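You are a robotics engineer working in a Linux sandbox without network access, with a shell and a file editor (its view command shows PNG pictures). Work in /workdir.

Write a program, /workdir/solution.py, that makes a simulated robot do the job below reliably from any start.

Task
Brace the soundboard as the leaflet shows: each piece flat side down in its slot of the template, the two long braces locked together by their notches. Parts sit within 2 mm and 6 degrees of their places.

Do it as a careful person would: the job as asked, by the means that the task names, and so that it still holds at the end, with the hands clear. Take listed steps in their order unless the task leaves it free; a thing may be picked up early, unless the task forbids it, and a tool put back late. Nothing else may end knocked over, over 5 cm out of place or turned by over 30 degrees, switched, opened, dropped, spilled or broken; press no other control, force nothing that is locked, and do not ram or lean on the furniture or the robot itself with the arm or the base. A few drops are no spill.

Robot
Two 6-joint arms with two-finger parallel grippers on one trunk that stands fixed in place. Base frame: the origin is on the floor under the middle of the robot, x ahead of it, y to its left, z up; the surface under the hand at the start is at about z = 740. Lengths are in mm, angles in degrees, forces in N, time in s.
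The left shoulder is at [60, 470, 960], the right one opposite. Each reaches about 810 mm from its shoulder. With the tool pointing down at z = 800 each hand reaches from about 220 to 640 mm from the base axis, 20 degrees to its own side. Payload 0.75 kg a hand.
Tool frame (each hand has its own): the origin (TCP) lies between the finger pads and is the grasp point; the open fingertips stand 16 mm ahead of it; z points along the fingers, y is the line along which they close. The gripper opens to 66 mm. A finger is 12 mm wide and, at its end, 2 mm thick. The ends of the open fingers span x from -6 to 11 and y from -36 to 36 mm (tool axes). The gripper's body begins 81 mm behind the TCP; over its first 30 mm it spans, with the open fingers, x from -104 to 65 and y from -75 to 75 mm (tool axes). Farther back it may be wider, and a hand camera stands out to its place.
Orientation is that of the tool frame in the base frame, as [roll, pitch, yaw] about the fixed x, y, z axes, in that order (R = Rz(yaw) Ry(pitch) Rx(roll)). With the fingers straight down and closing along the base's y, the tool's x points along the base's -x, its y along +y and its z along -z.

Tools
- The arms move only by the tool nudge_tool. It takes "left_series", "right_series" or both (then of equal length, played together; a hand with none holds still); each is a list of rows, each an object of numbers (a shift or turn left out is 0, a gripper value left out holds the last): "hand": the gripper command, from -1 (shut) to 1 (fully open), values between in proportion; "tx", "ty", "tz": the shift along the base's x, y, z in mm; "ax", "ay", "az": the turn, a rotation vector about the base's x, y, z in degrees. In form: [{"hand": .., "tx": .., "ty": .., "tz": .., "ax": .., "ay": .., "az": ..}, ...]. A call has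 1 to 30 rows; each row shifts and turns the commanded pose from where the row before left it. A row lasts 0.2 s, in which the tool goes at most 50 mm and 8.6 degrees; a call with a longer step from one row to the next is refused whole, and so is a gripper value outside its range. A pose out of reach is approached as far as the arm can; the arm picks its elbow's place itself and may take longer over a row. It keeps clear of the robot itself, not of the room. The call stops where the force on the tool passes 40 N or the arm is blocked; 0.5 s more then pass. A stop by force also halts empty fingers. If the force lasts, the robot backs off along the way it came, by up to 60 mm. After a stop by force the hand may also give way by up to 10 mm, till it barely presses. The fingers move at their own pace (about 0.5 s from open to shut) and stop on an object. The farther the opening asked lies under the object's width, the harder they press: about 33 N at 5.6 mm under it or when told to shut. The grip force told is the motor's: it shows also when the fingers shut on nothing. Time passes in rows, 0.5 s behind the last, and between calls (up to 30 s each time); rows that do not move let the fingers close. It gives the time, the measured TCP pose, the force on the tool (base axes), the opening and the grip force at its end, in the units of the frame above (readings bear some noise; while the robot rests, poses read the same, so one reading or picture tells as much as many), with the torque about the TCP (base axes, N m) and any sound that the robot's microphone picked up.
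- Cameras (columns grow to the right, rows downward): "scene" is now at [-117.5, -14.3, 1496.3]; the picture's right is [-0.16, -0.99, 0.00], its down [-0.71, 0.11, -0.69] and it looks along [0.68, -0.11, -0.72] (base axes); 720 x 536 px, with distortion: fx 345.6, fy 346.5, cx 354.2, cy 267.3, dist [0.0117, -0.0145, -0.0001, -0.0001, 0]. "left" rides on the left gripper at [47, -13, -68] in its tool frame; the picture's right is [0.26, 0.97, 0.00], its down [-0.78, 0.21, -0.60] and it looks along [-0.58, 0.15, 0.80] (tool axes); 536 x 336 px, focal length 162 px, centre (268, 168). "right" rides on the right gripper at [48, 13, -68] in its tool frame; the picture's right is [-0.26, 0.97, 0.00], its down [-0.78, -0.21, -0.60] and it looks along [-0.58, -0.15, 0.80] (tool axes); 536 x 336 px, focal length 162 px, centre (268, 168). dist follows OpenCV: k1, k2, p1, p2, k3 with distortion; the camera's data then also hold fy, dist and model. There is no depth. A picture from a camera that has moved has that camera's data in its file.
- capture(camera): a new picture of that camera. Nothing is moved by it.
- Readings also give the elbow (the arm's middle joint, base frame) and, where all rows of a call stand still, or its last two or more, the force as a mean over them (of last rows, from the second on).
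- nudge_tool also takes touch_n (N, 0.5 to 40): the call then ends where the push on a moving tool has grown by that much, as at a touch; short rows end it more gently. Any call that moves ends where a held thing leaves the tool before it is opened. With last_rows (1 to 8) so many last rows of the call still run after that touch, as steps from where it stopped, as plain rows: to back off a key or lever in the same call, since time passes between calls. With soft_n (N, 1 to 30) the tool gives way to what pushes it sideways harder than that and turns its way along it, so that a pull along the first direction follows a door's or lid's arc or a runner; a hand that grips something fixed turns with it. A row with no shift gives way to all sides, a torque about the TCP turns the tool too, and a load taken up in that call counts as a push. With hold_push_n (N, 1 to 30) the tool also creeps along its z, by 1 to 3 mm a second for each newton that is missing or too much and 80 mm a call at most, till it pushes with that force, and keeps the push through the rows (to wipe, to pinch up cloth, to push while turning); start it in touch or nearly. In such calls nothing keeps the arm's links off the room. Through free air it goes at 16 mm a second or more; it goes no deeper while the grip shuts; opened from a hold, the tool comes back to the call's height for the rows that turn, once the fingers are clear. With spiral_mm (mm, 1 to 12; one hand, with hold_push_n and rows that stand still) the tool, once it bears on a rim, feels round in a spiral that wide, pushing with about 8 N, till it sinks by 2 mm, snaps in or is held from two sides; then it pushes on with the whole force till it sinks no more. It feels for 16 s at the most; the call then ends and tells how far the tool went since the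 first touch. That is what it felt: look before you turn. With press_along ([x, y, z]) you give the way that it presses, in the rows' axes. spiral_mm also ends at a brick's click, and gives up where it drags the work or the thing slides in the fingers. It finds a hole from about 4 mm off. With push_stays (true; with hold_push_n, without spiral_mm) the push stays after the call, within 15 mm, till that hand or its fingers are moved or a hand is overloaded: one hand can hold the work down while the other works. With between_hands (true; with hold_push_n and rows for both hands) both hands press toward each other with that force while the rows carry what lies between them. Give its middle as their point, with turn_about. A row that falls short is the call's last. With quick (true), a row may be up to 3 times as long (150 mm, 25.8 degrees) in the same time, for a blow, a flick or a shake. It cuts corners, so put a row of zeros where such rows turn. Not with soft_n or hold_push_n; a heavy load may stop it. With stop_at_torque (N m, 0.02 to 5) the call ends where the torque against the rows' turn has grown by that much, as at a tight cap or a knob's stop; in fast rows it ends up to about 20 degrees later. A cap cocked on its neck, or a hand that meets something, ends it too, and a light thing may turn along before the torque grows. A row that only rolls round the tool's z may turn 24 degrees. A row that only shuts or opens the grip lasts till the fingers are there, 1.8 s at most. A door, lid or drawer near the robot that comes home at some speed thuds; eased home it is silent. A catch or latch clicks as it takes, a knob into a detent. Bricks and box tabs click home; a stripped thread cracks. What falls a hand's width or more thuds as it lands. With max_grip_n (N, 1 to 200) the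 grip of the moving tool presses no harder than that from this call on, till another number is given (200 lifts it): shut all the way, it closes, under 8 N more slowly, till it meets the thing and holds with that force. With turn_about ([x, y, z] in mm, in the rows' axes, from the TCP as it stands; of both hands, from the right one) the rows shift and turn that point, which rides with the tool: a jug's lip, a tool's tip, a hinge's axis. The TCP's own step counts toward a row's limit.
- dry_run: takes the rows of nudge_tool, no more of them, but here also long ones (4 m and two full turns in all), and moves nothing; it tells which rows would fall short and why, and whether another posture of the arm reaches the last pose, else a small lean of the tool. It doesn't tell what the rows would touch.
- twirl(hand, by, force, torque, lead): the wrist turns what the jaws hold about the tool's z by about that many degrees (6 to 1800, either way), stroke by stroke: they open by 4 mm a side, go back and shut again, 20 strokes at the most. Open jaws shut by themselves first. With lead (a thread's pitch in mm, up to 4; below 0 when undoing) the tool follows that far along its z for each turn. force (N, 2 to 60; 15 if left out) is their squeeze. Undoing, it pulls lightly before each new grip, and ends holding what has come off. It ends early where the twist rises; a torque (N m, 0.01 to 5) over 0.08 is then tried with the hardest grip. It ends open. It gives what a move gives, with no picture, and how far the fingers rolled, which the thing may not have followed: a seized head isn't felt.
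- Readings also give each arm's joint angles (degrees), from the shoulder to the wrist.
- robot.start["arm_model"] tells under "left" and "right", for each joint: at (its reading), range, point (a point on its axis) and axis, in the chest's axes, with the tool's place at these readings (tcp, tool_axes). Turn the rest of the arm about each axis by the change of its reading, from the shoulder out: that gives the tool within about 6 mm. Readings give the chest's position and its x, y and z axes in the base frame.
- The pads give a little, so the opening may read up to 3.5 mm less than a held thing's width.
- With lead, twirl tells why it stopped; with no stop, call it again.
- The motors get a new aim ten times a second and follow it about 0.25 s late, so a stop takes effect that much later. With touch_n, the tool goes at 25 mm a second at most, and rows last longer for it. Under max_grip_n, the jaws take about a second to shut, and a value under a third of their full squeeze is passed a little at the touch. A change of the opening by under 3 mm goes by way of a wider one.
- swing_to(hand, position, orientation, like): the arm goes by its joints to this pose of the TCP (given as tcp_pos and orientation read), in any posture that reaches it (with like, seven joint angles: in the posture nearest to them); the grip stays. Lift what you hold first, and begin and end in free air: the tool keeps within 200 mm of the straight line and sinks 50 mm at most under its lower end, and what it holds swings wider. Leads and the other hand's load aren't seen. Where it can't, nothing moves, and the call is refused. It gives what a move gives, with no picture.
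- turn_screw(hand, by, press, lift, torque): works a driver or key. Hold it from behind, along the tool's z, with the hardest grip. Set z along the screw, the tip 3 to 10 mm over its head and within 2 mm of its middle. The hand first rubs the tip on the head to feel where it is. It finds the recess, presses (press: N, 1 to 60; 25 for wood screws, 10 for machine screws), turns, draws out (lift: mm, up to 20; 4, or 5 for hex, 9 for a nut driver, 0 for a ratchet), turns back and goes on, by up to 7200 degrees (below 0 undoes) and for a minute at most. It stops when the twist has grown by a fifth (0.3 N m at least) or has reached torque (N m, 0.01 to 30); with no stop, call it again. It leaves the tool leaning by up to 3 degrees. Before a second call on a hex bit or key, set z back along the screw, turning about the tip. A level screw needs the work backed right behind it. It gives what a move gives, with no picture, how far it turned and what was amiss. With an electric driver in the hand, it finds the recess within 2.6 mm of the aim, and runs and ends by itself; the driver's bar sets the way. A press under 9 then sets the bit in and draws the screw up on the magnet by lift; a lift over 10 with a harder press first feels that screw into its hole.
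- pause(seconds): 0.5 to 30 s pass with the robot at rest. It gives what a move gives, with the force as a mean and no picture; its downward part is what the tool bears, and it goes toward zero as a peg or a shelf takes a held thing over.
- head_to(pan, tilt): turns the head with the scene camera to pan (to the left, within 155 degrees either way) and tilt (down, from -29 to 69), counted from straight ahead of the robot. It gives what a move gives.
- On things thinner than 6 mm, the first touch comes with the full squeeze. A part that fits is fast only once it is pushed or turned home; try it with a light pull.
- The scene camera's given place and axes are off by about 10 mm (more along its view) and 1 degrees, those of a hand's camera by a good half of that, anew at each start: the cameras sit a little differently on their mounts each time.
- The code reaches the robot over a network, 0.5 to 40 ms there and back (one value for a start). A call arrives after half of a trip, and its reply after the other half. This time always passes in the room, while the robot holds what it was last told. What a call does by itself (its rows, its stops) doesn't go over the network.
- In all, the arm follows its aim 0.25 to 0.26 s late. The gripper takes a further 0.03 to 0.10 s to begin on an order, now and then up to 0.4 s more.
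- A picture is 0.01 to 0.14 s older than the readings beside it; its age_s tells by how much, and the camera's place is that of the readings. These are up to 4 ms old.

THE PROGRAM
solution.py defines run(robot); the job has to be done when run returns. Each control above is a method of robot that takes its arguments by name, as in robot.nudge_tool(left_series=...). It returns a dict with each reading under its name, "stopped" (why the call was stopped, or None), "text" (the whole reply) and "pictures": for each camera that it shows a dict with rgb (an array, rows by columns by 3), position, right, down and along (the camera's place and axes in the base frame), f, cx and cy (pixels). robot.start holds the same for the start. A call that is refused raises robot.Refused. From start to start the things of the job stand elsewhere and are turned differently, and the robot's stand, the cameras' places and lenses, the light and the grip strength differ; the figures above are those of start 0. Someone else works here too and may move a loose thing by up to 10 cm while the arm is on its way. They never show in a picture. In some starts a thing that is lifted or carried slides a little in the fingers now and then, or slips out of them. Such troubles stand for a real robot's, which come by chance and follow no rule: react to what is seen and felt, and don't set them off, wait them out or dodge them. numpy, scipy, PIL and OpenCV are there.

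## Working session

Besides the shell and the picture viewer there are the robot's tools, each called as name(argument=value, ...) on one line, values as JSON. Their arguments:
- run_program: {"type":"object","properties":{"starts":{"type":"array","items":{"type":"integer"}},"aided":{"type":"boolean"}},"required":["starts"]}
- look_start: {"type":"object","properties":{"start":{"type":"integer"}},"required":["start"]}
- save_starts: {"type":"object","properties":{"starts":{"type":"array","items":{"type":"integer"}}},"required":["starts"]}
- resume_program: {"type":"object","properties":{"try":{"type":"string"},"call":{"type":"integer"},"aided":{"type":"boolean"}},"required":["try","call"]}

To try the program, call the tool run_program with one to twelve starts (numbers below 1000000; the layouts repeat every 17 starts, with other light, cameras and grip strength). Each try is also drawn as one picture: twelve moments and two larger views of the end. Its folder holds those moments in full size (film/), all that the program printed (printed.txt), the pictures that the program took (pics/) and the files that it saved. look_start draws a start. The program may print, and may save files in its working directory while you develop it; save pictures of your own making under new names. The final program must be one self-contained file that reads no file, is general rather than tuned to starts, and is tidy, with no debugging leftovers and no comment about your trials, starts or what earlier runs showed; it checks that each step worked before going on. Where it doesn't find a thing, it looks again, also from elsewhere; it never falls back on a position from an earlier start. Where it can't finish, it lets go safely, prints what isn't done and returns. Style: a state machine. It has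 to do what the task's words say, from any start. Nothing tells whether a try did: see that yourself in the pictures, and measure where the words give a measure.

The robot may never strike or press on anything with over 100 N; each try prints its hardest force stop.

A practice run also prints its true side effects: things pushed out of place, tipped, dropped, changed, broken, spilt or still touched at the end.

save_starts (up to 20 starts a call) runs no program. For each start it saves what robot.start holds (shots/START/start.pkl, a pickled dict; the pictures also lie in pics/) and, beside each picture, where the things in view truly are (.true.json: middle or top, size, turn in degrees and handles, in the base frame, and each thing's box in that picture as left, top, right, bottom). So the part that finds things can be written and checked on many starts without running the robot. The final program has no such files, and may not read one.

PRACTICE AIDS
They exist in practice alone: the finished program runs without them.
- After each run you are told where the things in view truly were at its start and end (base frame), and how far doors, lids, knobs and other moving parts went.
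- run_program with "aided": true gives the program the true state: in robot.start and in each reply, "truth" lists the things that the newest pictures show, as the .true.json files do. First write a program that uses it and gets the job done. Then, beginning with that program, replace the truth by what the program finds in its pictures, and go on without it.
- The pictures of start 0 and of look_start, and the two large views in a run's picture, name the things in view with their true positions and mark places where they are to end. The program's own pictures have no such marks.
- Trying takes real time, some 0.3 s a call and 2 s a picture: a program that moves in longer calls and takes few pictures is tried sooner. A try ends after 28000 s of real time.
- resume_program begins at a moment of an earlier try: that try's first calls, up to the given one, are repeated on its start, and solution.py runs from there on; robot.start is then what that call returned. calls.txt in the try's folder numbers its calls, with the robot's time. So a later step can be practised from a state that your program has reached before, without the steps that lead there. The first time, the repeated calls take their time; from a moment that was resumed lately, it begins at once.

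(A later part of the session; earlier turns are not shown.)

```bash
cd /workdir && cat src/h_bench.py src/i_rig.py
```

```text
# ----------------------------------------------------------------------------
# The bench: what stands on it, and how high
# ----------------------------------------------------------------------------

REST_HEIGHT = 14.0
TALL = 1200.0
LEAFLET_SLOPE = 1.8


class Ground:
    """A map of heights about the template. What no view shows as bare bench counts as a low thing."""

    CELL = 2.0

    def __init__(self, template, scene, first_scene):
        x, y = template.pose[:2, 3]
        self.area = (x - 400, x + 440, y - 800, y + 800)
        self.xs, self.ys = lattice(self.area, self.CELL)
        local = apply(inverse(template.pose), self.points(0))
        self.bare = self.within(local, (-550, 550, -150, 150), 0) & (abs(local[..., 0]) > 290)
        self.bare, seen = self.shows_bench(scene)
        self.board = self.within(local, BOARD_BOX, 1)
        wide = ndimage.binary_opening(self.bare, iterations=4)
        near, left, right = self.xs[wide].min(), self.ys[wide].max(), self.ys[wide].min()
        self.bench = (self.xs > near) & (self.ys < left) & (self.ys > right)
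        self.fixed = np.where(self.board, BOARD_Z, BENCH_Z)
        self.fixed[self.painted(apply(template.pose, outline(90)[0]))] = FLOOR_Z + SLOT_DEPTH
        self.slots = np.any([self.painted(apply(template.slot(name), np.array(
            [[-1, -1, 0], [1, -1, 0], [1, 1, 0], [-1, 1, 0]]) * [length / 2, width / 2, 0]))
            for name, (*_, length, width) in SLOTS.items()], 0)
        self.slots |= np.hypot(local[..., 0] - SOUND_HOLE[0], local[..., 1]) < SOUND_HOLE[1] + 2
        self.floor = self.fixed - SLOT_DEPTH * self.slots
        pixels = scene.project(self.points(self.fixed))
        change = np.log(blurred(scene.raw, 0.8) + 20) - np.log(blurred(first_scene.raw, 0.8) + 20)
        change = abs(sample(change - np.median(change, (0, 1)), pixels)).max(-1)
        self.changed = self.board & (change > 0.1) & scene.sees(pixels)
        things = self.bench & seen & ~self.bare & ~self.within(local, BOARD_BOX, 12)
        bulky = ndimage.binary_dilation(ndimage.binary_opening(things, np.ones((21, 21))), iterations=2) & things
        labels = ndimage.label(bulky)[0]
        self.upright = bulky & np.isin(labels, labels[-30:])
        for label in np.unique(labels[self.upright]):
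            self.fixed = np.maximum(self.fixed, self.leaning(labels == label))
        self.fixed[self.ys < right - 25] = TALL
        self.fixed[self.ys > left + 60] = BENCH_Z + 120

    def leaning(self, hidden):
        """The heights of a thing that hides these cells and leans back from its foot, as the leaflet does."""
        columns = np.flatnonzero(hidden.any(0))
        middle = columns[len(columns) // 5:len(columns) - len(columns) // 5]
        slant, foot = np.polyfit(self.ys[0, middle], self.xs[hidden.argmax(0)[middle], 0], 1)
        behind, aside = self.xs - slant * self.ys - foot, self.ys + slant * self.xs
        ends = aside[hidden & (behind < 25)]
        over = (behind > -4) & (aside > ends.min() - 4) & (aside < ends.max() + 4)
        return np.where(over, np.minimum(BENCH_Z + 20 + LEAFLET_SLOPE * behind, TALL), BENCH_Z)

    def points(self, z):
        return np.dstack([self.xs, self.ys, 0 * self.xs + z])

    @staticmethod
    def within(points, area, margin):
        x, y = points[..., 0], points[..., 1]
        return (x > area[0] - margin) & (x < area[1] + margin) & (y > area[2] - margin) & (y < area[3] + margin)

    def shows_bench(self, view):
        """Which cells have the colour of those that are taken for bare, and which cells show at all."""
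        pixels = view.project(self.points(BENCH_Z + 1))
        seen, rgb = view.sees(pixels), sample(blurred(view.raw, 0.8), pixels)
        warmth = (rgb[..., 0] + 1) / (rgb[..., 1] + 1)
        known = warmth[seen & self.bare]
        return seen & (warmth < (1.16 * np.percentile(known, 30) if len(known) > 200 else 0)), seen

    def carve(self, view):
        self.bare |= self.shows_bench(view)[0] & (np.hypot(self.xs - view.eye[0], self.ys - view.eye[1]) < 250)

    def cells(self, points):
        cells = np.round((points[..., :2] - [self.area[0], self.area[2]]) / self.CELL).astype(int)
        return tuple(np.clip(cells[..., axis], 0, self.xs.shape[axis] - 1) for axis in (0, 1))

    def painted(self, corners):
        mask = np.zeros(self.xs.shape, np.uint8)
        cv2.fillPoly(mask, [np.int32(np.stack(self.cells(corners)[::-1], -1))], 1)
        return mask > 0

    def cluttered(self):
        return self.bench & ~self.bare & ~self.board & ~ndimage.binary_dilation(self.upright, iterations=3)

    def about(self, point, radius):
        """Places round a point, at the height of what is under it."""
        places = self.points(self.fixed[self.cells(point)])[::2, ::2].reshape(-1, 3)
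        return places[np.linalg.norm(places[:, :2] - point[:2], axis=1) < radius]

    def places(self):
        """Where the middle of a loose piece may be."""
        cells = ndimage.binary_dilation(self.cluttered() | self.changed, iterations=2)
        return self.points(self.fixed)[cells & self.bench & (self.fixed < BENCH_Z + 20)]


class Relief:
    """The heights of what is known, and of what may be there, with these pieces standing about."""

    def __init__(self, ground, pieces):
        self.ground, self.known = ground, ground.fixed.copy()
        for piece in pieces:
            points = apply(piece.pose, piece.shape.skin)
            np.maximum.at(self.known, ground.cells(points), points[:, 2])
        self.likely = np.maximum(self.known, BENCH_Z + REST_HEIGHT * ground.cluttered())
        self.near = ndimage.maximum_filter(self.likely, 11)

    def over(self, heights, points):
        """How far each point is above these heights."""
        return points[:, 2] - heights[self.ground.cells(points)]


def stances(kind):
    """How a piece may lie on the bench or, if it is thin, on the rest."""
    if kind == "flat neck brace":
        return [np.eye(4), shift(z=REST_HEIGHT)]
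    if kind != "bridge plate":
        return [np.eye(4)]
    return ([shift(z=z) for z in (0, 6, REST_HEIGHT)] + [shift(z=10) @ turn("y", tilt) for tilt in (-14, 14)]
            + [shift(z=abs(tilt) / 4) @ turn("x", tilt) for tilt in (-45, -22, 22, 45)])


def survey(scene, kinds, places):
    """The pieces of these kinds that show in the scene. Long ones go first, and leave their places to no other."""
    found = []
    for kind in sorted(set(kinds), key=lambda kind: (kind == "bridge plate", -SHAPES[kind].length, kind)):
        shape, wanted = SHAPES[kind], kinds.count(kind)
        for pose, merit in candidates(shape, [scene], places, stances(kind)[:2], wanted + 2) if len(places) else []:
            if wanted and merit > 0.45 and (abs(apply(inverse(pose), places)[:, :2]) < 4).all(1).any():
                found.append(Piece(kind, pose))
                places = beside(found[-1], places)
                wanted -= 1
    return found


def beside(piece, places):
    return places[(abs(apply(inverse(piece.pose), places)[:, :2]) > piece.shape.high[:2] + 7).any(1)]


def heaps(places):
    """The places in clusters of a hand's size at most, the largest first."""
    places = places[(np.round(places[:, :2] / Ground.CELL) % 2 == 0).all(1)]
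    while len(places):
        tree = cKDTree(places)
        crowds = tree.query_ball_point(places, 20, return_length=True)
        if crowds.max() < 15:
            return
        middle = places[np.argmax(crowds * tree.query_ball_point(places, 80, return_length=True))]
        near = np.linalg.norm(places - middle, axis=1) < 110
        yield places[near]
        places = places[~near]


# ----------------------------------------------------------------------------
# The robot as a whole: looking, and finding a way through the air
# ----------------------------------------------------------------------------

TRAVEL_GAP = 20.0
HANDS_APART = 28.0
PARKED = {side: tool_pose((270, -455 * sign, 1030), 0) for side, sign in SIDE.items()}
DRAWING_IN = np.array([0, -0.9, 1, 0, -0.1, 0])
# Stations over the template, as seen from a shoulder: bearing, radius, height, heading, pitch, lean
OVERVIEWS = ((-9, 500, 830, 0, 10, 0), (9, 500, 830, 0, 10, 0), (0, 600, 830, 0, 20, 0))
LESSONS = ((0, 560, 900, 0, 10, 0), (-12, 620, 860, 0, 25, 0), (10, 540, 840, -60, 0, -10),
           (-10, 540, 840, 60, 0, 10), (0, 660, 830, 0, 35, 0), (0, 470, 900, 0, 15, 15), (0, 570, 830, 140, 0, 0))


class Rig:
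    def __init__(self, robot):
        self.robot, self.reading = robot, robot.start
        self.arms = [Arm(self, side) for side in SIDE]
        self.template = self.ground = self.scene = self.first_scene = None
        self.pieces = []

    def call(self, name, **arguments):
        """Use one of the robot's controls; what it says where it stopped early."""
        try:
            self.reading = getattr(self.robot, name)(**arguments)
        except self.robot.Refused as refusal:
            raise Trouble(f"{name} was refused: {refusal}")
        return self.reading["stopped"]

    def other(self, arm):
        return self.arms[arm is self.arms[0]]

    def nearest(self, point):
        return min(self.arms, key=lambda arm: norm(point - shoulder(arm.side)))

    def standing(self, without=None):
        held = [arm.load for arm in self.arms]
        return [piece for piece in self.pieces if piece is not without and piece not in held]

    def neighbours(self, piece):
        return [other for other in self.standing(piece) if norm((other.pose - piece.pose)[:3, 3]) < 250]

    def relief(self, without=None):
        return Relief(self.ground, self.standing(without))

    # Looking

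    def look_over_bench(self):
        """A picture of the whole bench with the arms out of the way; False where the template doesn't show."""
        for arm in self.arms:
            self.park(arm)
        picture = self.robot.capture(camera="scene")["pictures"]["scene"]
        if self.template:
            scene = View("scene", picture, self.scene.pose, self.scene.spread, self.gains)
        else:
            scene = View("scene", picture, given_pose(picture), None)
            self.template = Template.search(scene)
            if not self.template:
                return False
            self.gains = self.template.gains(scene)
            scene.balance(self.gains)
            self.first_scene = scene
        scene.hidden = shadow(scene, self.arms[0].parts() + self.arms[1].parts())
        self.scene, self.ground = scene, Ground(self.template, scene, self.first_scene)
        return True

    def blind_spots(self, camera, arm, tool, opening):
        return shadow(camera, [apply(tool, part) for part in finger_parts(opening)] + self.other(arm).parts())

    def look(self, arm):
        """A view of a hand's camera, set right by the template where that shows."""
        picture = self.robot.capture(camera=arm.side)["pictures"][arm.side]
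        view = View(arm.side, picture, arm.camera_at(arm.q), arm.camera_spread())
        view.q = arm.q
        view.hidden = self.blind_spots(view, arm, arm.tool_at(arm.q), arm.opening)
        view.covered = shadow(view, [apply(piece.pose, piece.shape.corners) for piece in self.standing()]
                              + [apply(each.pose @ each.hold, each.load.shape.corners) for each in self.arms if each.load])
        self.template.filled = [piece.slot for piece in self.pieces if piece.slot]
        if self.template.locate(view, 3 if len(arm.sightings) < 4 else 1):
            arm.learn(view)
        self.ground.carve(view)
        return view

    def tour(self, arm, stations):
        """Views of the template from those stations that the arm can get to."""
        foot = shoulder(arm.side) * [1, 1, 0]
        toward = np.arctan2(*(self.template.pose[:3, 3] - foot)[1::-1]) / DEG
        views = []
        self.park(self.other(arm))
        for bearing, radius, height, heading, pitch, lean in stations:
            tip = foot + apply(turn("z", toward + bearing), [radius, 0, height])
            path = self.route(arm, tool_pose(tip, toward + heading * SIDE[arm.side], pitch, lean), self.relief(), 30)
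            if path:
                arm.move(path)
                views.append(self.look(arm))
        return views

    def calibrate(self, arm):
        views = self.tour(arm, LESSONS)
        if len(arm.sightings) < 3:
            raise Trouble(f"the {arm.side} hand's camera doesn't find the template")
        arm.find_fingertips(views)

    def view_of(self, arm, piece, spread, suits=lambda camera: True):
        """Look at a piece from the place that tells most about it, among those that suit; None if there is none."""
        shape, pose, others = piece.shape, piece.pose, self.neighbours(piece)
        relief, points, other_arm, choices = self.relief(), arm.points(), self.other(arm).solid(), []
        middle, foot = apply(pose, shape.high * [0, 0, 0.6]), shoulder(arm.side)
        for heading in np.arctan2(*(middle - foot)[1::-1]) / DEG + np.arange(-120, 121, 24):
            for pitch, aside in ((0, 20), (15, 25), (30, 20), (32, 28)):
                for distance in np.array([0, 40, 90, 150]) + max(100, 0.45 * shape.length):
                    tool = tool_pose((0, 0, 0), heading, pitch)
                    sight = (tool @ turn("y", -aside))[:3, 2]
                    tool = shift(*middle - distance * sight - (tool @ arm.mount())[:3, 3]) @ tool
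                    camera = Camera(self.robot.start["pictures"][arm.side], tool @ arm.mount())
                    if (arm.joints(tool, 2) is not None and relief.over(relief.near, apply(tool, points)).min() > 14
                            and other_arm.query(apply(tool, points))[0].min() > HANDS_APART):
                        camera.hidden = self.blind_spots(camera, arm, tool, arm.opening)
                        if suits(camera):
                            choices.append((shape.doubt(camera, pose, spread, others), tool))
                        break
        for _, tool in sorted(choices, key=lambda choice: choice[0]):
            path = self.route(arm, tool, relief)
            if path:
                arm.move(path)
                return self.look(arm)
        return None

    # Moving

    def route(self, arm, pose, relief, least=-np.inf):
        """Joint readings that lead up, across and down to a pose; None where there is no way."""
        arm.correction = np.eye(4)
        start, goal, points, other_arm = arm.q, arm.joints(pose, -4), arm.points(), self.other(arm).solid()
        if goal is None or relief.over(relief.near, apply(pose, points)).min() < least:
            return None

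        def apart(q):
            near = np.r_[apply(arm.tool_at(q), points[::4]), filled(arm_parts(arm.side, q)[0], (8, 3, 3))]
            return min(other_arm.query(near, distance_upper_bound=HANDS_APART)[0].min(), HANDS_APART)

        ways = []
        for drawn_in in (0, 10, 22, 36):
            across = detour(start, goal, drawn_in)
            lifts = [TRAVEL_GAP - relief.over(relief.near, apply(arm.tool_at(q), points)).min() for q in across]
            lifts = ndimage.uniform_filter1d(ndimage.maximum_filter1d(np.maximum(lifts, 0), 5), 5)
            ways.append((lifts.max() + 2 * drawn_in, across, lifts))
        closest = min(apart(start) - 3, apart(goal) - 3, HANDS_APART - 4)
        for _, across, lifts in sorted(ways, key=first):
            path = ([arm.lifted(start, lifts[0] * part) for part in eased(int(lifts[0] / 9 + 1.9))]
                    + [arm.lifted(q, lift) for q, lift in zip(across, lifts)]
                    + [arm.lifted(goal, lifts[-1] * (1 - part)) for part in eased(int(lifts[-1] / 7 + 1.9))])
            if lifts.max() < 150 and all(q is not None and apart(q) > max(closest, 8) for q in path):
                return path
        return None

    def travel(self, arm, pose):
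        path = self.route(arm, pose, self.relief())
        if not path:
            raise Trouble(f"the {arm.side} arm finds no way")
        arm.move(path)

    def park(self, arm):
        """Take an arm out of the way; where it finds no way, the other goes first, or it draws in."""
        if not self.ground:
            arm.swing(arm.joints(PARKED[arm.side]))
            return
        for mover in (arm, self.other(arm), arm):
            if norm((arm.pose - PARKED[arm.side])[:3, 3]) < 50:
                return
            path = None if mover.load and mover is not arm else self.route(mover, PARKED[mover.side], self.relief())
            if path:
                mover.move(path)
        if not path:
            arm.move([arm.q + part * 15 * DRAWING_IN for part in eased(8)])
            self.travel(arm, PARKED[arm.side])


def detour(start, goal, drawn_in):
    """Joint readings from start to goal; the arm draws in by so many degrees before it goes across."""
    corners = [start, *(q + drawn_in * min(1, max(0, 130 - q[2]) / 50) * DRAWING_IN for q in (start, goal)), goal]
    lengths = np.r_[0, np.cumsum(abs(np.diff(corners, axis=0)).max(1) + 1e-6)]
    along = np.r_[0, eased(int(lengths[-1] / 4) + 3)] * lengths[-1]
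    path = np.array([np.interp(along, lengths, joint) for joint in np.transpose(corners)]).T
    return np.vstack([start, ndimage.uniform_filter1d(path, 3, axis=0)[1:-1], goal])
```

```bash
cd /workdir && cat src/a_geo.py src/f_piece.py; cat tmp/dbg.py tmp/build.sh tmp/only.sh tmp/sub.py tmp/lg.sh
```

```text
import copy
from collections import Counter, namedtuple
from functools import lru_cache

import numpy as np
import cv2
from scipy import ndimage
from scipy.interpolate import CubicSpline
from scipy.linalg import block_diag
from scipy.spatial import ConvexHull, cKDTree
from scipy.spatial.transform import Rotation

DEG = np.pi / 180


# ----------------------------------------------------------------------------
# Rigid motions, as 4 x 4 matrices in mm
# ----------------------------------------------------------------------------

def frame(rotation=None, origin=(0, 0, 0)):
    pose = np.eye(4)
    if rotation is not None:
        pose[:3, :3] = rotation
    pose[:3, 3] = origin
    return pose


def shift(x=0.0, y=0.0, z=0.0):
    return frame(None, (x, y, z))


def turn(axis, degrees):
    c, s = np.cos(degrees * DEG), np.sin(degrees * DEG)
    i, j = {"x": (1, 2), "y": (2, 0), "z": (0, 1)}[axis]
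    pose = np.eye(4)
    pose[i, i], pose[i, j], pose[j, i], pose[j, j] = c, -s, s, c
    return pose


def flat_pose(x, y, z, yaw):
    return shift(x, y, z) @ turn("z", yaw)


def inverse(pose):
    return frame(pose[:3, :3].T, -pose[:3, :3].T @ pose[:3, 3])


def apply(pose, points):
    return np.asarray(points) @ pose[:3, :3].T + pose[:3, 3]


def twist(step):
    """The motion of a step: three shifts in mm and a rotation vector in degrees."""
    return frame(cv2.Rodrigues(np.asarray(step[3:], float) * DEG)[0], step[:3])


def twists(steps):
    poses = np.tile(np.eye(4), (len(steps), 1, 1))
    poses[:, :3, :3] = Rotation.from_rotvec(steps[:, 3:], degrees=True).as_matrix()
    poses[:, :3, 3] = steps[:, :3]
    return poses


def rotation_vector(matrix):
    return Rotation.from_matrix(matrix).as_rotvec(degrees=True)


def offset(start, end):
    """The step from start to end, in the axes of start."""
    motion = inverse(start) @ end
    return np.r_[motion[:3, 3], rotation_vector(motion[:3, :3])]


def difference(start, end):
    """The step from start to end, in the base's axes."""
    return np.r_[end[:3, 3] - start[:3, 3], rotation_vector(end[:3, :3] @ start[:3, :3].T)]


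def moved(pose, step):
    """The pose after a step in the base's axes."""
    return frame(twist(step)[:3, :3] @ pose[:3, :3], pose[:3, 3] + step[:3])


def raised(pose, height):
    return shift(z=height) @ pose


def yaw_of(pose):
    return np.arctan2(pose[1, 0], pose[0, 0]) / DEG


def wrap(degrees, period=360):
    return (degrees + period / 2) % period - period / 2


def norm(vector):
    return float(np.linalg.norm(vector))


def first(entries):
    return entries[0]


def unit(vectors):
    return vectors / np.maximum(np.linalg.norm(vectors, axis=-1, keepdims=True), 1e-9)


# ----------------------------------------------------------------------------
# The pieces. A piece's frame lies in the middle of its flat side; x runs along
# it (to the notch, where it has one) and z up. It is known by the outline of
# its upper face, which is the brightest thing about.
# ----------------------------------------------------------------------------

NOTCH_WIDTH, NOTCH_DEPTH = 9.0, 8.0


class Shape:
    """A bar whose upper face follows a profile of (x, height)."""

    def __init__(self, width, profile, notch=None):
        self.profile = np.array(profile, float)
        length, self.height = 2 * self.profile[-1, 0], self.profile[:, 1].max()
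        self.length, self.width, self.notch = length, width, notch
        self.high = np.array([length / 2, width / 2, self.height])
        self.low = self.high * [-1, -1, 0]
        self.corners = box(self.low, self.high)
        self.bulk = filled(self.corners, (int(length / 6), 3, 2))
        self.thin, self.small = bool(self.height < 8), bool(length < 60)
        x, y = np.reshape(np.meshgrid(np.linspace(-0.5, 0.5, int(length)) * length,
                                      np.linspace(-0.5, 0.5, int(width) + 6) * width), (2, -1))
        self.skin = np.c_[x, y, self.top(x)]
        along = np.linspace(1.5 - length / 2, length / 2 - 1.5, int(np.clip(length / 2, 24, 110)))
        if notch == "up":
            along = along[abs(along - NOTCH_AT) > NOTCH_WIDTH / 2 + 1.5]
        across = np.linspace(1.3 - width / 2, width / 2 - 1.3, max(5, int(width / 2)))
        rims = [(along, sign * width / 2, (0, sign)) for sign in (1, -1)]
        rims += [(sign * length / 2, across, (sign, 0)) for sign in (1, -1)]
        x, y, ox, oy = np.hstack([np.broadcast_arrays(x, y, *out) for x, y, out in rims])
        rise = (self.top(0.999 * x + 0.01) - self.top(0.999 * x - 0.01)) / 0.02
        self.points = np.c_[x, y, self.top(x)]
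        self.faces = unit(np.c_[-rise, 0 * x, 1 + 0 * x])
        self.outwards = unit(np.c_[ox, oy, ox * rise])
        self.tangents = np.cross(self.faces, self.outwards)
        self.at_end = ox != 0
        # For the coarse search: two to four stretches of each side, and the two ends
        stretches = 4 if length > 150 else 2
        group = np.where(self.at_end, 2 * stretches + (ox > 0), (x / length + 0.5) * stretches // 1 + stretches * (oy > 0))
        self.coarse = np.array([np.flatnonzero(group == g)[np.linspace(0, (group == g).sum() - 1, 5).round().astype(int)]
                                for g in range(2 * stretches + 2)])

    def top(self, x):
        return np.interp(x, *self.profile.T)

    def showing(self, view, pose, others):
        """The outline's points that ought to show past the other pieces: their numbers, pixels and normals."""
        points, axes = apply(pose, self.points), pose[:3, :3].T
        pixels, normals, scale = view.normals(points, self.tangents @ axes, self.outwards @ axes)
        rays = unit(apply(inverse(pose), view.eye) - self.points)
        keep = ((rays * self.faces).sum(1) > 0.15) & view.sees(pixels)
        keep &= scale * np.where(self.at_end, self.length, self.width) > 2.2
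        for other in others:
            back = inverse(other.pose)
            keep &= ~behind_box(other.shape.low - 0.5, other.shape.high + 0.5, apply(back, view.eye), apply(back, points))
        return np.flatnonzero(keep), pixels[keep], normals[keep]

    def contrast(self, view, poses, blur=0.0):
        """For each pose and each stretch of the outline: how far it is paler inside than out, and how much shows."""
        index = self.coarse.ravel()
        step = max(1.3, (1.4 + blur) * norm(poses[0, :3, 3] - view.eye) / view.focal[0])
        inward = np.minimum(step, np.where(self.at_end, 6, self.width / 2))[index, None]
        points = np.vstack([self.points[index] - inward * self.outwards[index],
                            self.points[index] + (step + 0.5) * self.outwards[index]])
        local = inverse(view.pose) @ poses
        pixels = view.lens(points @ local[:, :3, :3].transpose(0, 2, 1) + local[:, None, :3, 3])
        pale, woody, seen = sample(view.layers(blur), pixels).reshape(len(poses), 2, -1, 3).transpose(3, 1, 0, 2)
        rays = unit(local[:, :3, 3])
        facing = -(rays[:, :, None] * local[:, :3, :3]).sum(1) @ self.faces[index].T
        shows = seen.min(0) * ramp(facing, 0.05, 0.25)
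        value = np.tanh((pale[0] - pale[1]) / 0.3)
        value = np.minimum(value, value * woody[0]) * shows
        return [part.reshape(len(poses), -1, 5).mean(2) for part in (value, shows)]

    def merit(self, views, poses, blur=0.0):
        """How well each pose explains the views, from below 0 up to 1."""
        value, shows = np.sum([self.contrast(view, poses, blur) for view in views], axis=0)
        stretches = (value + 0.3 * 0.25) / (shows + 0.25)
        return 0.6 * stretches.mean(1) + 0.4 * stretches.min(1)

    def blur(self, spread):
        """How unsure the places of the piece's corners are with this spread of its pose, in mm."""
        levers = np.array([self.high[1:].max(), self.high[0], self.high[0]])
        return norm(np.sqrt(np.diag(spread)) * np.r_[1, 1, 1, DEG * levers])

    def doubt(self, camera, pose, spread, others):
        """The blur that would be left after one more view."""
        index, _, normals = self.showing(camera, pose, others)
        slope = camera.slopes(apply(pose, self.points[index]), normals, pose)
        return self.blur(np.linalg.inv(slope.T @ slope / 1.5 ** 2 + np.linalg.inv(spread)))

    def match(self, view, pose, reach, others):
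        """The numbers of the outline's points that are found, where, the normals, and how many ought to show."""
        index, pixels, normals = self.showing(view, pose, others)
        places = np.arange(-reach - 1.5, reach + 1.51, 0.25)
        green = sample(view.rgb[..., 1], pixels[:, None] + places[:, None] * normals[:, None])
        bright = np.maximum(green[:, :-12], green[:, 2:-10])
        brightest = bright.max(1, keepdims=True, initial=1)
        fall = (green[:, 4:-8] - green[:, 8:-4]) * ramp(bright / brightest, 0.65, 0.92)
        place, height = strongest_step(fall, places[6:-6], reach)
        found = height > 7
        return index[found], (pixels + place[:, None] * normals)[found], normals[found], len(index)


def tapered(length, height, taper=1.0, end=None):
    half, end = length / 2, end or height
    return (-half, end), (taper - half, height), (half - taper, height), (half, end)


LONG_PROFILE = ((-146, 4), (-98.5, 12.1), (-59.5, 10), (-13.5, 16), (96, 16), (146, 4))
SHAPES = {
    "bridge plate": Shape(32, tapered(84, 4.4)),
    "notched long brace": Shape(8, LONG_PROFILE, "up"),
    "lapped long brace": Shape(8, LONG_PROFILE, "down"),
    "long tone bar": Shape(8, tapered(196, 13, 42, 4)),
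    "short tone bar": Shape(8, tapered(140, 13, 39, 4)),
    "finger brace": Shape(7, tapered(44, 11, 12.4, 4)),
    "flat neck brace": Shape(18, tapered(120, 6)),
    "thick cross bar": Shape(11, tapered(170, 17, 42, 7)),
}


def notch_pixels(camera, pose):
    """Two lines along a long brace: past where a notch on top would show, and past where one below would."""
    side, along = np.sign(apply(inverse(pose), camera.eye)[1]), NOTCH_AT + np.arange(-15, 15.1)
    return camera.project(apply(pose, [[(x, y, z) for x in along] for y, z in ((-2 * side, 16), (4 * side, 2.5))]))


def notch_contrasts(view, pose):
    """How far the colour changes on each of those lines."""
    return [max(min(norm(colours[i - 2:i + 3].mean(0) - colours[i + k - 2:i + k + 3].mean(0)) for k in (-8, 8))
                for i in range(11, 20)) for colours in np.log(sample(view.rgb, notch_pixels(view, pose)) + 5)]


class Piece:
    """A piece, where it was last seen, and the slot that it has been put in."""

    def __init__(self, kind, pose):
        self.kind, self.pose, self.slot = kind, pose, None
        self.views, self.told_apart, self.handled = [], False, False

    @property
    def shape(self):
        return SHAPES[self.kind]


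def candidates(shape, views, places, stances, count):
    """Likely poses of a piece, best first, with their merits. Its middle is over one of the places."""
    view, poses = views[0], []
    pale, woody, seen = view.layers(0).transpose(2, 0, 1)
    across = 2 * int((shape.width + 16) * view.focal[0] / norm(places.mean(0) - view.eye)) + 3
    standing_out = (pale - cv2.erode(blurred(pale, 1), np.ones((across, across))) > 0.3) & (woody > 0.4)
    possible = cv2.dilate((standing_out | (seen < 0.5)).astype(np.float32), np.ones((2, 2)))
    spine = np.linspace(-0.42, 0.42, 9) * shape.length
    spine = np.c_[spine, 0 * spine, shape.top(spine)]
    for stance in stances:
        middles = places[sample(possible, view.project(places + [0, 0, apply(stance, spine[4])[2]])) > 0.5]
        for yaw in np.arange(0, 360 if shape.notch else 180, min(8, 400 / shape.length)):
            turned = turn("z", yaw) @ stance
            keep = sample(possible, view.project(middles[:, None] + apply(turned, spine))).mean(1) > 0.85
            poses.append(np.tile(turned, (keep.sum(), 1, 1)))
            poses[-1][:, :3, 3] += middles[keep]
    poses = np.concatenate(poses)
    blur = 2 if len(stances) > 2 else 0
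    merits = np.concatenate([shape.merit(views, poses[i:i + 4000], blur) for i in range(0, len(poses), 4000)] + [[]])
    found = []
    while len(found) < count and len(poses) and merits.max() > 0.1:
        best = poses[np.argmax(merits)]
        free = 1.0 if blur else 0.002
        spread = spread_of(2, 1.5, 3 * free, 8 * free, 5 * free, 200 / shape.length)
        found.append(settle(shape, views, best, spread, (2, 2, 1, 1, 1, 0, 0, 0) if blur else (0, 0, 0, 0)))
        near = inverse(best) @ poses
        apart = (abs(near[:, :2, 3]) > [0.3 * shape.length, 8]).any(1) | (abs(near[:, 1, 1]) < 0.94)
        poses, merits = poses[apart], merits[apart]
    return sorted(found, key=lambda entry: -entry[1])


def settle(shape, views, pose, spread, blurs=(3, 3, 2, 2, 1, 1, 0, 0, 0), seed=0):
    """The best pose about a given one, and its merit. The spread is in the piece's own axes."""
    step = anneal(lambda steps, blur: shape.merit(views, pose @ twists(steps), blur), spread, blurs, seed)
    pose = pose @ twist(step)
    return pose, float(shape.merit(views, pose[None])[0])


class Fit:
    """A piece's pose fitted to the edges in some views, whose own poses may give a little."""

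    def __init__(self, shape, views, start, prior, spread, others=(), reaches=(3, 2, 1.5, 1.5)):
        self.shape, self.pose, self.views = shape, start, [copy.copy(view) for view in views]
        size = 6 + 7 * len(views)
        known = block_diag(np.linalg.inv(spread), *[block_diag(np.linalg.inv(view.spread), 25) for view in views])
        swell = np.zeros(len(views))
        for reach in reaches:
            matches = [shape.match(view, self.pose, reach, others) for view in self.views]
            for _ in range(2):
                misses, slopes = zip(*[self.misses(i, *match[:3], swell[i], size) for i, match in enumerate(matches)])
                miss, slope = np.concatenate(misses), np.vstack(slopes)
                weight = 1 / (1 + (3 * miss / reach) ** 2) ** 2 / 0.4 ** 2
                state = np.concatenate([offset(prior, self.pose)] + [
                    np.r_[offset(given.pose, view.pose), s] for given, view, s in zip(views, self.views, swell)])
                scatter = np.linalg.inv((slope.T * weight) @ slope + known)
                step = -scatter @ (slope.T @ (weight * miss) + known @ state)
                self.pose = self.pose @ twist(step[:6])
                for view, part in zip(self.views, step[6:].reshape(-1, 7)):
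                    view.pose = view.pose @ twist(part[:6])
                swell += step[12::7]
        self.spread = scatter[:6, :6]
        self.strain = float(state @ known @ state)
        self.hits = [match[0][abs(miss) < 0.6] for match, miss in zip(matches, misses)]
        self.shown = [match[3] for match in matches]
        self.share = sum(map(len, self.hits)) / max(sum(self.shown), 10)
        self.worth = self.share - 0.004 * self.strain

    def misses(self, number, index, pixels, normals, swell, size):
        view = self.views[number]
        points = apply(self.pose, self.shape.points[index])
        miss = ((view.project(points) - pixels) * normals).sum(1)
        slope = np.zeros((len(index), size))
        slope[:, :6] = view.slopes(points, normals, self.pose)
        slope[:, 6 + 7 * number:12 + 7 * number] = -view.slopes(points, normals, view.pose)
        slope[:, 12 + 7 * number] = 1
        return miss + swell, slope




import pickle, time
np.set_printoptions(precision=2, suppress=True, linewidth=220)
LOG = []; CALLS = []
_print = print
def print(*a):
    with open("log.txt", "a") as f: _print(*a, file=f)
    if str(a[0]).startswith(("Not done", "All pieces", "cpu")): _print(*a)
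def debug(tag, rig, arm, goal):
    print("  %-8s" % tag, offset(goal, arm.pose @ arm.hold if arm.load else arm.pose), "F", np.array(arm.reading("contact_force")), "open", arm.opening, "call", NCALL[0])
def debug_check(piece, fit, goal, sideways, heights):
    print("  CHECK", piece.kind, "side %.1f" % sideways, heights, "blur %.2f" % piece.shape.blur(fit.spread), "share %.2f" % fit.share, len(fit.views), offset(goal, fit.pose))
NCALL = [0]
class Spy:
    def __init__(self, robot): self._r = robot
    def __getattr__(self, name):
        v = getattr(self._r, name)
        if name in ("start", "Refused"): return v
        def f(**kw):
            NCALL[0] += 1; r = v(**kw)
            if r.get("stopped"): print("STOP", NCALL[0], name, r["stopped"])
            elif "sound" in r.get("text", "").lower() or "thud" in r.get("text", ""): print("SOUND", NCALL[0], [l for l in r["text"].split("\n") if "sound" in l.lower() or "thud" in l])
            return r
        return f
_measure = measure
NPIC = [0]
def draw(fit, tag):
    ims = []
    for v in fit.views:
        k = 3; px = v.project(apply(fit.pose, fit.shape.points)); c = np.clip(np.median(px, 0), [110, 70], v.size - [110, 70]).astype(int)
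        if fit.shape.length > 100: k = 1.25; im = v.raw; o = np.zeros(2)
        else: im = v.raw[c[1] - 70:c[1] + 70, c[0] - 110:c[0] + 110]; o = c - [110, 70]
        im = cv2.resize(np.uint8(im[..., ::-1]), None, fx=k, fy=k, interpolation=cv2.INTER_CUBIC)
        for p in (px - o) * k: cv2.circle(im, (int(p[0]), int(p[1])), 0, (255, 0, 0), -1)
        im = cv2.resize(im, (660, 420)); cv2.putText(im, "%s %s %.2f" % (tag, v.name, fit.share), (3, 16), 0, .5, (0, 255, 255), 1); ims.append(im)
    NPIC[0] += 1; cv2.imwrite("fit%03d.jpg" % NPIC[0], np.hstack(ims[-4:]))
def measure(rig, piece, views, expected, spread):
    for v in views:
        if not hasattr(v, "u8"): v.u8, v.hid = np.uint8(v.raw), v.hidden > 0
    LOG.append(dict(kind=piece.kind, expected=expected, spread=spread, others=[(o.kind, o.pose) for o in rig.standing(piece)], T=rig.template.pose,
                    views=[dict(name=v.name, raw=v.u8, pose=v.pose, spread=v.spread, hidden=v.hid, located=v.located, f=v.focal[0], c=v.centre) for v in views]))
    fit = _measure(rig, piece, views, expected, spread)
    draw(fit, piece.kind)
    print("  fit%03d" % NPIC[0], piece.kind, offset(expected, fit.pose), "sd", np.sqrt(np.diag(fit.spread)), "hits", [len(h) for h in fit.hits], fit.shown, "share %.2f strain %.0f" % (fit.share, fit.strain), [int(v.located) for v in views])
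    return fit
_take = take
def take(rig, piece, move):
    g = move.grip
    print("TAKE", piece.kind, piece.pose[:3, 3].round(1), "yaw %.0f tilt %.0f" % (yaw_of(piece.pose), np.arccos(piece.pose[2, 2]) / DEG), g.arm.side, "along", g.along, "heading", g.heading, "pitch", g.pitch, "open", move.approach.opening, "askew", offset(g.pose, move.approach.tool)[3:].round(), "->", move.slot or move.goal[:3, 3].round(), "lean", move.lean, "call", NCALL[0], "t", rig.reading["clock"], "cpu %.0f wall %.0f" % (time.process_time(), time.time() - T0))
    return _take(rig, piece, move)
_nc = notch_contrasts
def notch_contrasts(view, pose):
    r = _nc(view, pose); print("  notch test", np.array(r)); return r
T0 = time.time()
ONLY = None
if ONLY:
    Job.open_slots = lambda self: [n for n in ONLY if all(p.slot != n for p in self.rig.pieces)]
    _choose = Job.choose
    def choose(self):
        far = [p for p in self.rig.pieces if p.pose[0, 3] > 740 and p.kind == "finger brace"]
        if far: self.piece = far[0]; return self.examine
        return _choose(self)
    Job.choose = choose
_press_home = press_home
def press_home(rig, piece, goal, arm, touch):
    print("PRESS", piece.kind, arm.side, touch.spot, offset(goal, piece.pose), "call", NCALL[0])
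    return _press_home(rig, piece, goal, arm, touch)
def run(robot):
    try: Job(Spy(robot)).run()
    except Exception:
        import traceback; print("CRASH", traceback.format_exc()); raise
    finally: pickle.dump(LOG, open("log.pkl", "wb")); print("cpu %.0f wall %.0f" % (time.process_time(), time.time() - T0))
cd /workdir; cat src/*.py tmp/dbg.py > solution.py; python -c "import solution"
cd /workdir; cat src/*.py tmp/dbg.py | sed "s/^ONLY = None/ONLY = $1/" > solution.py; python -c "import solution"
def sub(p,*pairs):
    p='/workdir/'+(p if '/' in p else 'src/'+p); s=open(p).read()
    for a,b in pairs:
        assert a in s,(p,a); s=s.replace(a,b)
    open(p,'w').write(s)
grep -E "^(TAKE|PRESS|Setback|STOP|SOUND|Not done|All |NOTE|CRASH)|^  (${2:-XXX})" /workdir/runs/$1/log.txt | sed -E 's/ t [0-9.]+ cpu.*//; s/ askew \[0. 0. 0.\]//; s/  +/ /g' | cut -c1-${3:-170} | uniq -c | sed -E 's/^ +1 //'
```

```bash
cd /workdir && cat tmp/exp6.py; cat tmp/lean.py; cat tmp/seg.py; ls runs | head -80; sed -n 1,46p src/b_kin.py
```

```text
LAST_LEANS = (26, 29, 32)
_run = run
def run(robot):
    r = np.random.default_rng(int(robot.start["pictures"]["scene"]["rgb"].sum()))
    WIDER[0] = r.choice([0, .25]); DRAG[0] = r.choice([0, .5])
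    print("NOTE wider", WIDER, "drag", DRAG)
    _run(robot)
Job.review = Job.finish
MOST_EFFORT = 7
import re,glob,sys
for f in sorted(glob.glob(f'/workdir/runs/{sys.argv[1]}_start*/log.txt')):
    s=f.split('start')[1].split('/')[0]; out=s+' '; chk=''
    for l in open(f):
        v=lambda l,k=-1:[float(x) for x in re.findall(r'\[([^\]]*)\]',l)[k].split()]
        if 'CHECK' in l: a=v(l); chk=' C(%.1f,%.1f,%.1f r%.0f)'%tuple(a[:4]); continue
        if chk and not l.startswith('  fit'): out+=chk; chk=''
        if l.startswith('NOTE'): out+=re.sub(r'np.float64|[\[\]()]|NOTE|ider|rag| ','',l.strip())
        elif l.startswith('TAKE'): out+='\n   T'+(re.search(r'-> far (\w)',l) or [0,'relay'])[1]+re.search(r'lean (\S+)\.?',l)[1].replace('.0','')+' tilt'+re.search(r'tilt (\d+)',l)[1]
        elif l.startswith('  seen'): a=v(l,0); out+=' se(%.1f,%.1f,%.1f)'%tuple(a[:3])
        elif l.startswith('  opened'): a=v(l,0); out+=' op(%.1f,%.1f)'%tuple(a[1:3])
        elif l.startswith('PRESS'): out+=' P'
        elif l.startswith('Setback'): out+=' X' if re.search("go in|seated",l) else ' ['+l[9:].strip().replace('the finger brace','')[:26]+']'
    print(out+chk)
import sys,re,glob
# seg.py RUNPREFIX kindregex tagsregex [starts..]: insertion segments
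pre,kind,tags=sys.argv[1:4]
for f in sorted(glob.glob(f'/workdir/runs/{pre}_start*/log.txt')):
    s=f.split('start')[1].split('/')[0]
    if sys.argv[4:] and s not in sys.argv[4:]: continue
    on=False; line=''
    for l in open(f):
        if l.startswith('TAKE'):
            if line: print(line); line=''
            on=bool(re.search(kind,l[:30])) and '-> [' not in l
            if on:
                m=re.search(r'(left|right) along (\S+) heading (\S+) pitch (\S+).*lean (\S+)',l); line=f'{s} {l[5:12]} {m[1][0]} a{m[2]} p{m[4]} l{m[5]}'
        elif on:
            m=re.match(r'  (\w+)( [\d.]+)? *\[([^\]]*)\]',l)
            if m and re.fullmatch(tags,m[1]):
                v=[float(x) for x in m[3].split()]
                line+=f' |{m[1][:2]}{m[2] or ""} {v[0]:.1f},{v[1]:.1f},{v[2]:.1f}'
            elif l.startswith('Setback'): line+=' XX\n      '
    if line: print(line)
002_start1
003_start0
004_start0
005_start0
006_start0
006_start13
006_start4
007_start0
008_start0
009_start10
009_start14
009_start6
009_start7
010_start0
011_start3
012_start0
012_start3
012_start6
012_start9
013_start0
014_start0
014_start3
015_start0
015_start1
015_start10
015_start11
015_start12
015_start14
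015_start15
015_start2
015_start5
015_start6
015_start7
015_start8
016_start2
017_start11
017_start12
017_start14
017_start15
017_start2
017_start6
017_start7
017_start9
018_start36
018_start39
018_start40
018_start41
018_start43
018_start44
018_start45
018_start46
018_start47
018_start48
018_start49
018_start50
019_start100
019_start14
019_start15
019_start31
019_start32
019_start48
019_start49
019_start65
019_start66
019_start82
019_start83
019_start99
# ----------------------------------------------------------------------------
# The arms' kinematics
# ----------------------------------------------------------------------------

SIDE = {"left": -1, "right": 1}
UPPER_ARM, ELBOW_OFFSET, FOREARM, HAND = 300.0, 60.0, 300.0, 200.0
JOINT_MIN = np.array([-175, -104, 2, -175, -105, -175.0])
JOINT_MAX = np.array([175, 70, 178, 175, 126, 175.0])
POINTING_DOWN = turn("y", 180)


def shoulder(side):
    return np.array([60.0, -470.0 * SIDE[side], 960.0])


def links(side, q):
    """The frames at the shoulder, the elbow, the wrist and the TCP."""
    sign = SIDE[side]
    upper = frame(None, shoulder(side)) @ turn("z", sign * q[0]) @ turn("y", q[1])
    elbow = upper @ shift(ELBOW_OFFSET, 0, UPPER_ARM) @ turn("y", q[2] - 90)
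    wrist = elbow @ shift(FOREARM) @ turn("x", sign * q[3]) @ turn("y", q[4])
    return upper, elbow, wrist, wrist @ turn("x", sign * q[5]) @ shift(HAND) @ turn("y", 90)


def forward(side, q):
    return links(side, q)[3]


def joints_for(side, pose):
    """The joint angles that give this pose of the TCP, or None beyond the arm's length."""
    sign = SIDE[side]
    wrist = pose[:3, 3] - HAND * pose[:3, 2] - shoulder(side)
    upper, bend = np.hypot(UPPER_ARM, ELBOW_OFFSET), np.arctan2(ELBOW_OFFSET, UPPER_ARM)
    cosine = (wrist @ wrist - upper ** 2 - FOREARM ** 2) / (2 * upper * FOREARM)
    if abs(cosine) >= 1:
        return None
    fold = np.arccos(cosine)
    lean = (np.arctan2(np.hypot(wrist[0], wrist[1]), wrist[2])
            - np.arctan2(FOREARM * np.sin(fold), upper + FOREARM * cosine))
    q = np.array([np.arctan2(wrist[1], wrist[0]), lean - bend, fold + bend]) / DEG
    rest = (turn("z", q[0]) @ turn("y", q[1] + q[2] - 90)).T[:3, :3] @ (pose @ turn("y", -90))[:3, :3]
    hand = np.array([np.arctan2(rest[1, 0], -rest[2, 0]), np.arccos(np.clip(rest[0, 0], -1, 1)),
                     np.arctan2(rest[0, 1], rest[0, 2])]) / DEG
    return np.r_[q, hand] * [sign, 1, 1, sign, 1, sign]
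```

```bash
cd /workdir && python tmp/seg.py 018 "plate|neck" "landed|slid|flat|CHECK" 2>&1 | cut -c1-150 | head -150
```

```text
36 bridge  r a10 p10 l0 |la 0.7,-1.1,5.8 |sl 1.5 3.3,-8.7,3.1 |sl 1.5 -3.5,-4.5,1.1 |fl -1.7,-2.4,1.8 XX
       |sl 1.5 -0.9,3.0,2.2 XX
       |sl 2.5 -3.1,4.5,1.2 XX
      
36 bridge  r a30 p41 l0 |la 2.2,-2.7,3.6 |sl 1.5 -0.3,0.7,2.2 |sl 2.5 -1.0,-1.2,-2.8 |fl -0.5,-0.9,0.5
39 bridge  r a-10 p0 l0 |la -0.6,0.1,7.0 |sl 4.5 -0.5,0.7,4.7 |sl 6.0 0.4,0.5,2.7 |fl 0.8,0.3,0.5
39 flat ne r a-10 p0 l0 |la -5.3,-0.1,7.5 |sl 2.5 -7.0,-1.7,7.1 |sl 2.5 1.0,-0.0,7.1 |fl 0.3,-0.2,0.0
40 bridge  l a10 p10 l0 |la 2.0,0.0,7.8 |sl 6.0 0.4,0.5,4.6 |sl 9.0 0.1,0.9,4.4 |fl -0.0,0.5,0.6
40 flat ne r a10 p0 l0 |la 3.3,2.5,11.5 |sl 3.5 2.5,-1.6,8.4 |sl 2.5 -1.0,-0.8,6.4 |fl -0.6,-0.3,-0.2
41 bridge  r a10 p-12 l0 |la 4.1,2.3,9.8 |sl 4.5 4.9,-0.7,8.7 |sl 9.0 -0.1,-0.7,4.7 |fl -0.2,-0.6,0.3
41 flat ne r a10 p0 l0 |la -1.5,1.8,14.2 |sl 3.5 0.5,-1.9,12.1 |sl 6.0 1.1,1.0,10.2 |fl 0.3,0.9,0.4
43 bridge  r a10 p10 l0 |la 3.9,3.4,9.5 |sl 1.5 1.6,-1.5,2.5 |sl 1.5 -5.3,8.6,28.6 |fl -7.4,5.0,3.3 XX
      
43 bridge  l a-30 p20 l0 |la -5.3,0.7,1.6 |sl 1.5 -5.0,11.0,-3.6 |sl 1.5 2.0,8.7,-2.7 |fl 6.6,4.4,2.0 XX
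      
43 bridge  l a-30 p20 l0 |la -6.1,0.4,1.7 |sl 2.5 -7.3,0.8,-1.7 |sl 1.5 2.5,6.7,-2.1 |fl 6.2,3.3,2.4 XX
      
43 bridge  l a-30 p20 l0 |la -7.0,0.3,-0.1 |sl 2.5 -8.8,0.8,-3.2 |sl 1.5 2.6,7.4,-3.8 |fl 5.6,4.8,2.5 XX
      
43 bridge  l a-30 p20 l0 |la -3.7,-2.1,6.2 |sl 3.5 -4.1,0.4,4.1 |sl 6.0 -0.0,-0.2,-0.8 |fl 0.6,-0.5,-0.3
44 bridge  r a-20 p10 l0 |la -4.2,-1.9,9.1 |sl 2.5 -2.3,0.9,6.0 |sl 6.0 0.3,0.9,3.4 |fl 0.7,0.1,0.6
44 flat ne r a10 p0 l0 |la -2.3,1.2,14.8 |sl 3.5 -2.0,-2.0,12.6 |sl 6.0 1.1,1.0,9.5 |fl 0.3,0.9,-0.0
45 bridge  r a20 p20 l0 |la 2.0,-0.5,3.5 |sl 1.5 1.6,-4.0,1.4 |sl 1.5 -2.4,-1.2,0.3 |fl -1.1,0.8,0.2 XX
       XX
      
45 bridge  r a30 p28 l0 |la 1.5,-0.7,2.9 |sl 3.5 -0.3,-0.8,3.2 |sl 2.5 -0.7,-0.7,2.0 |fl -0.8,-0.6,-0.2
45 flat ne r a10 p0 l0 |la -1.7,1.4,14.6 |sl 3.5 0.2,-2.3,11.1 |sl 6.0 1.0,1.2,7.4 |fl 0.4,0.7,-0.2
46 bridge  l a10 p10 l0 |la 1.7,0.2,6.3 |sl 4.5 1.5,0.8,3.1 |sl 9.0 0.3,0.2,5.2 |fl -0.1,0.4,0.0
46 flat ne r a10 p0 l0 |la 1.8,-0.2,8.2 |sl 2.5 0.8,-1.6,6.8 |sl 4.5 -0.6,-0.6,6.1 |fl -0.6,0.0,-0.2
47 bridge  r a-10 p10 l0 |la -1.2,0.4,5.8 |sl 6.0 -1.0,0.5,4.0 |sl 9.0 -0.2,1.7,5.5 |fl 0.3,0.6,0.6
47 flat ne r a-10 p0 l0 |la -2.7,1.5,10.7 |sl 2.5 -4.1,-1.5,8.0 |sl 3.5 0.9,-0.8,7.0 |fl 0.3,-0.3,0.2
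48 bridge  r a10 p20 l0 |la -3.4,-2.9,18.6 |sl 4.5 -2.0,1.2,12.9 |sl 7.5 1.5,1.4,14.3 |fl 1.3,0.6,1.3
48 flat ne r a10 p0 l0 |la 2.4,-0.0,6.9 |sl 4.5 9.5,-24.0,3.6 |sl 1.5 -2.9,-3.5,4.2 |fl -2.6,-2.4,-0.4 XX
       |sl 1.5 -5.2,-0.5,0.9 XX
       |sl 3.5 -2.4,-1.9,1.3 XX
      
48 flat ne r a-10 p10 l0 |la -4.6,0.3,7.2 |sl 6.0 -7.3,-1.1,5.7 |sl 4.5 0.6,-0.2,5.3 |fl 0.7,1.0,-0.7
49 bridge  r a10 p20 l0 XX
      
49 bridge  r a-10 p20 l0 XX
      
49 bridge  l a0 p20 l0 XX
      
49 bridge  l a0 p20 l0 |la -3.2,3.1,14.2 |sl 1.5 -4.3,-2.1,10.3 |sl 7.5 0.6,-1.8,6.9 |fl 0.5,-1.4,0.1
50 bridge  r a-10 p10 l0 |la -4.7,-4.5,11.7 |sl 6.0 -3.7,0.4,8.2 |sl 11.0 -0.3,-0.1,6.8 |fl 0.4,-0.2,0.6
50 flat ne r a-10 p0 l0 |la -6.6,-0.4,8.6 |sl 1.5 -7.0,-1.8,6.7 |sl 6.0 0.6,-0.6,6.2 |fl 0.5,-0.6,-0.3
```

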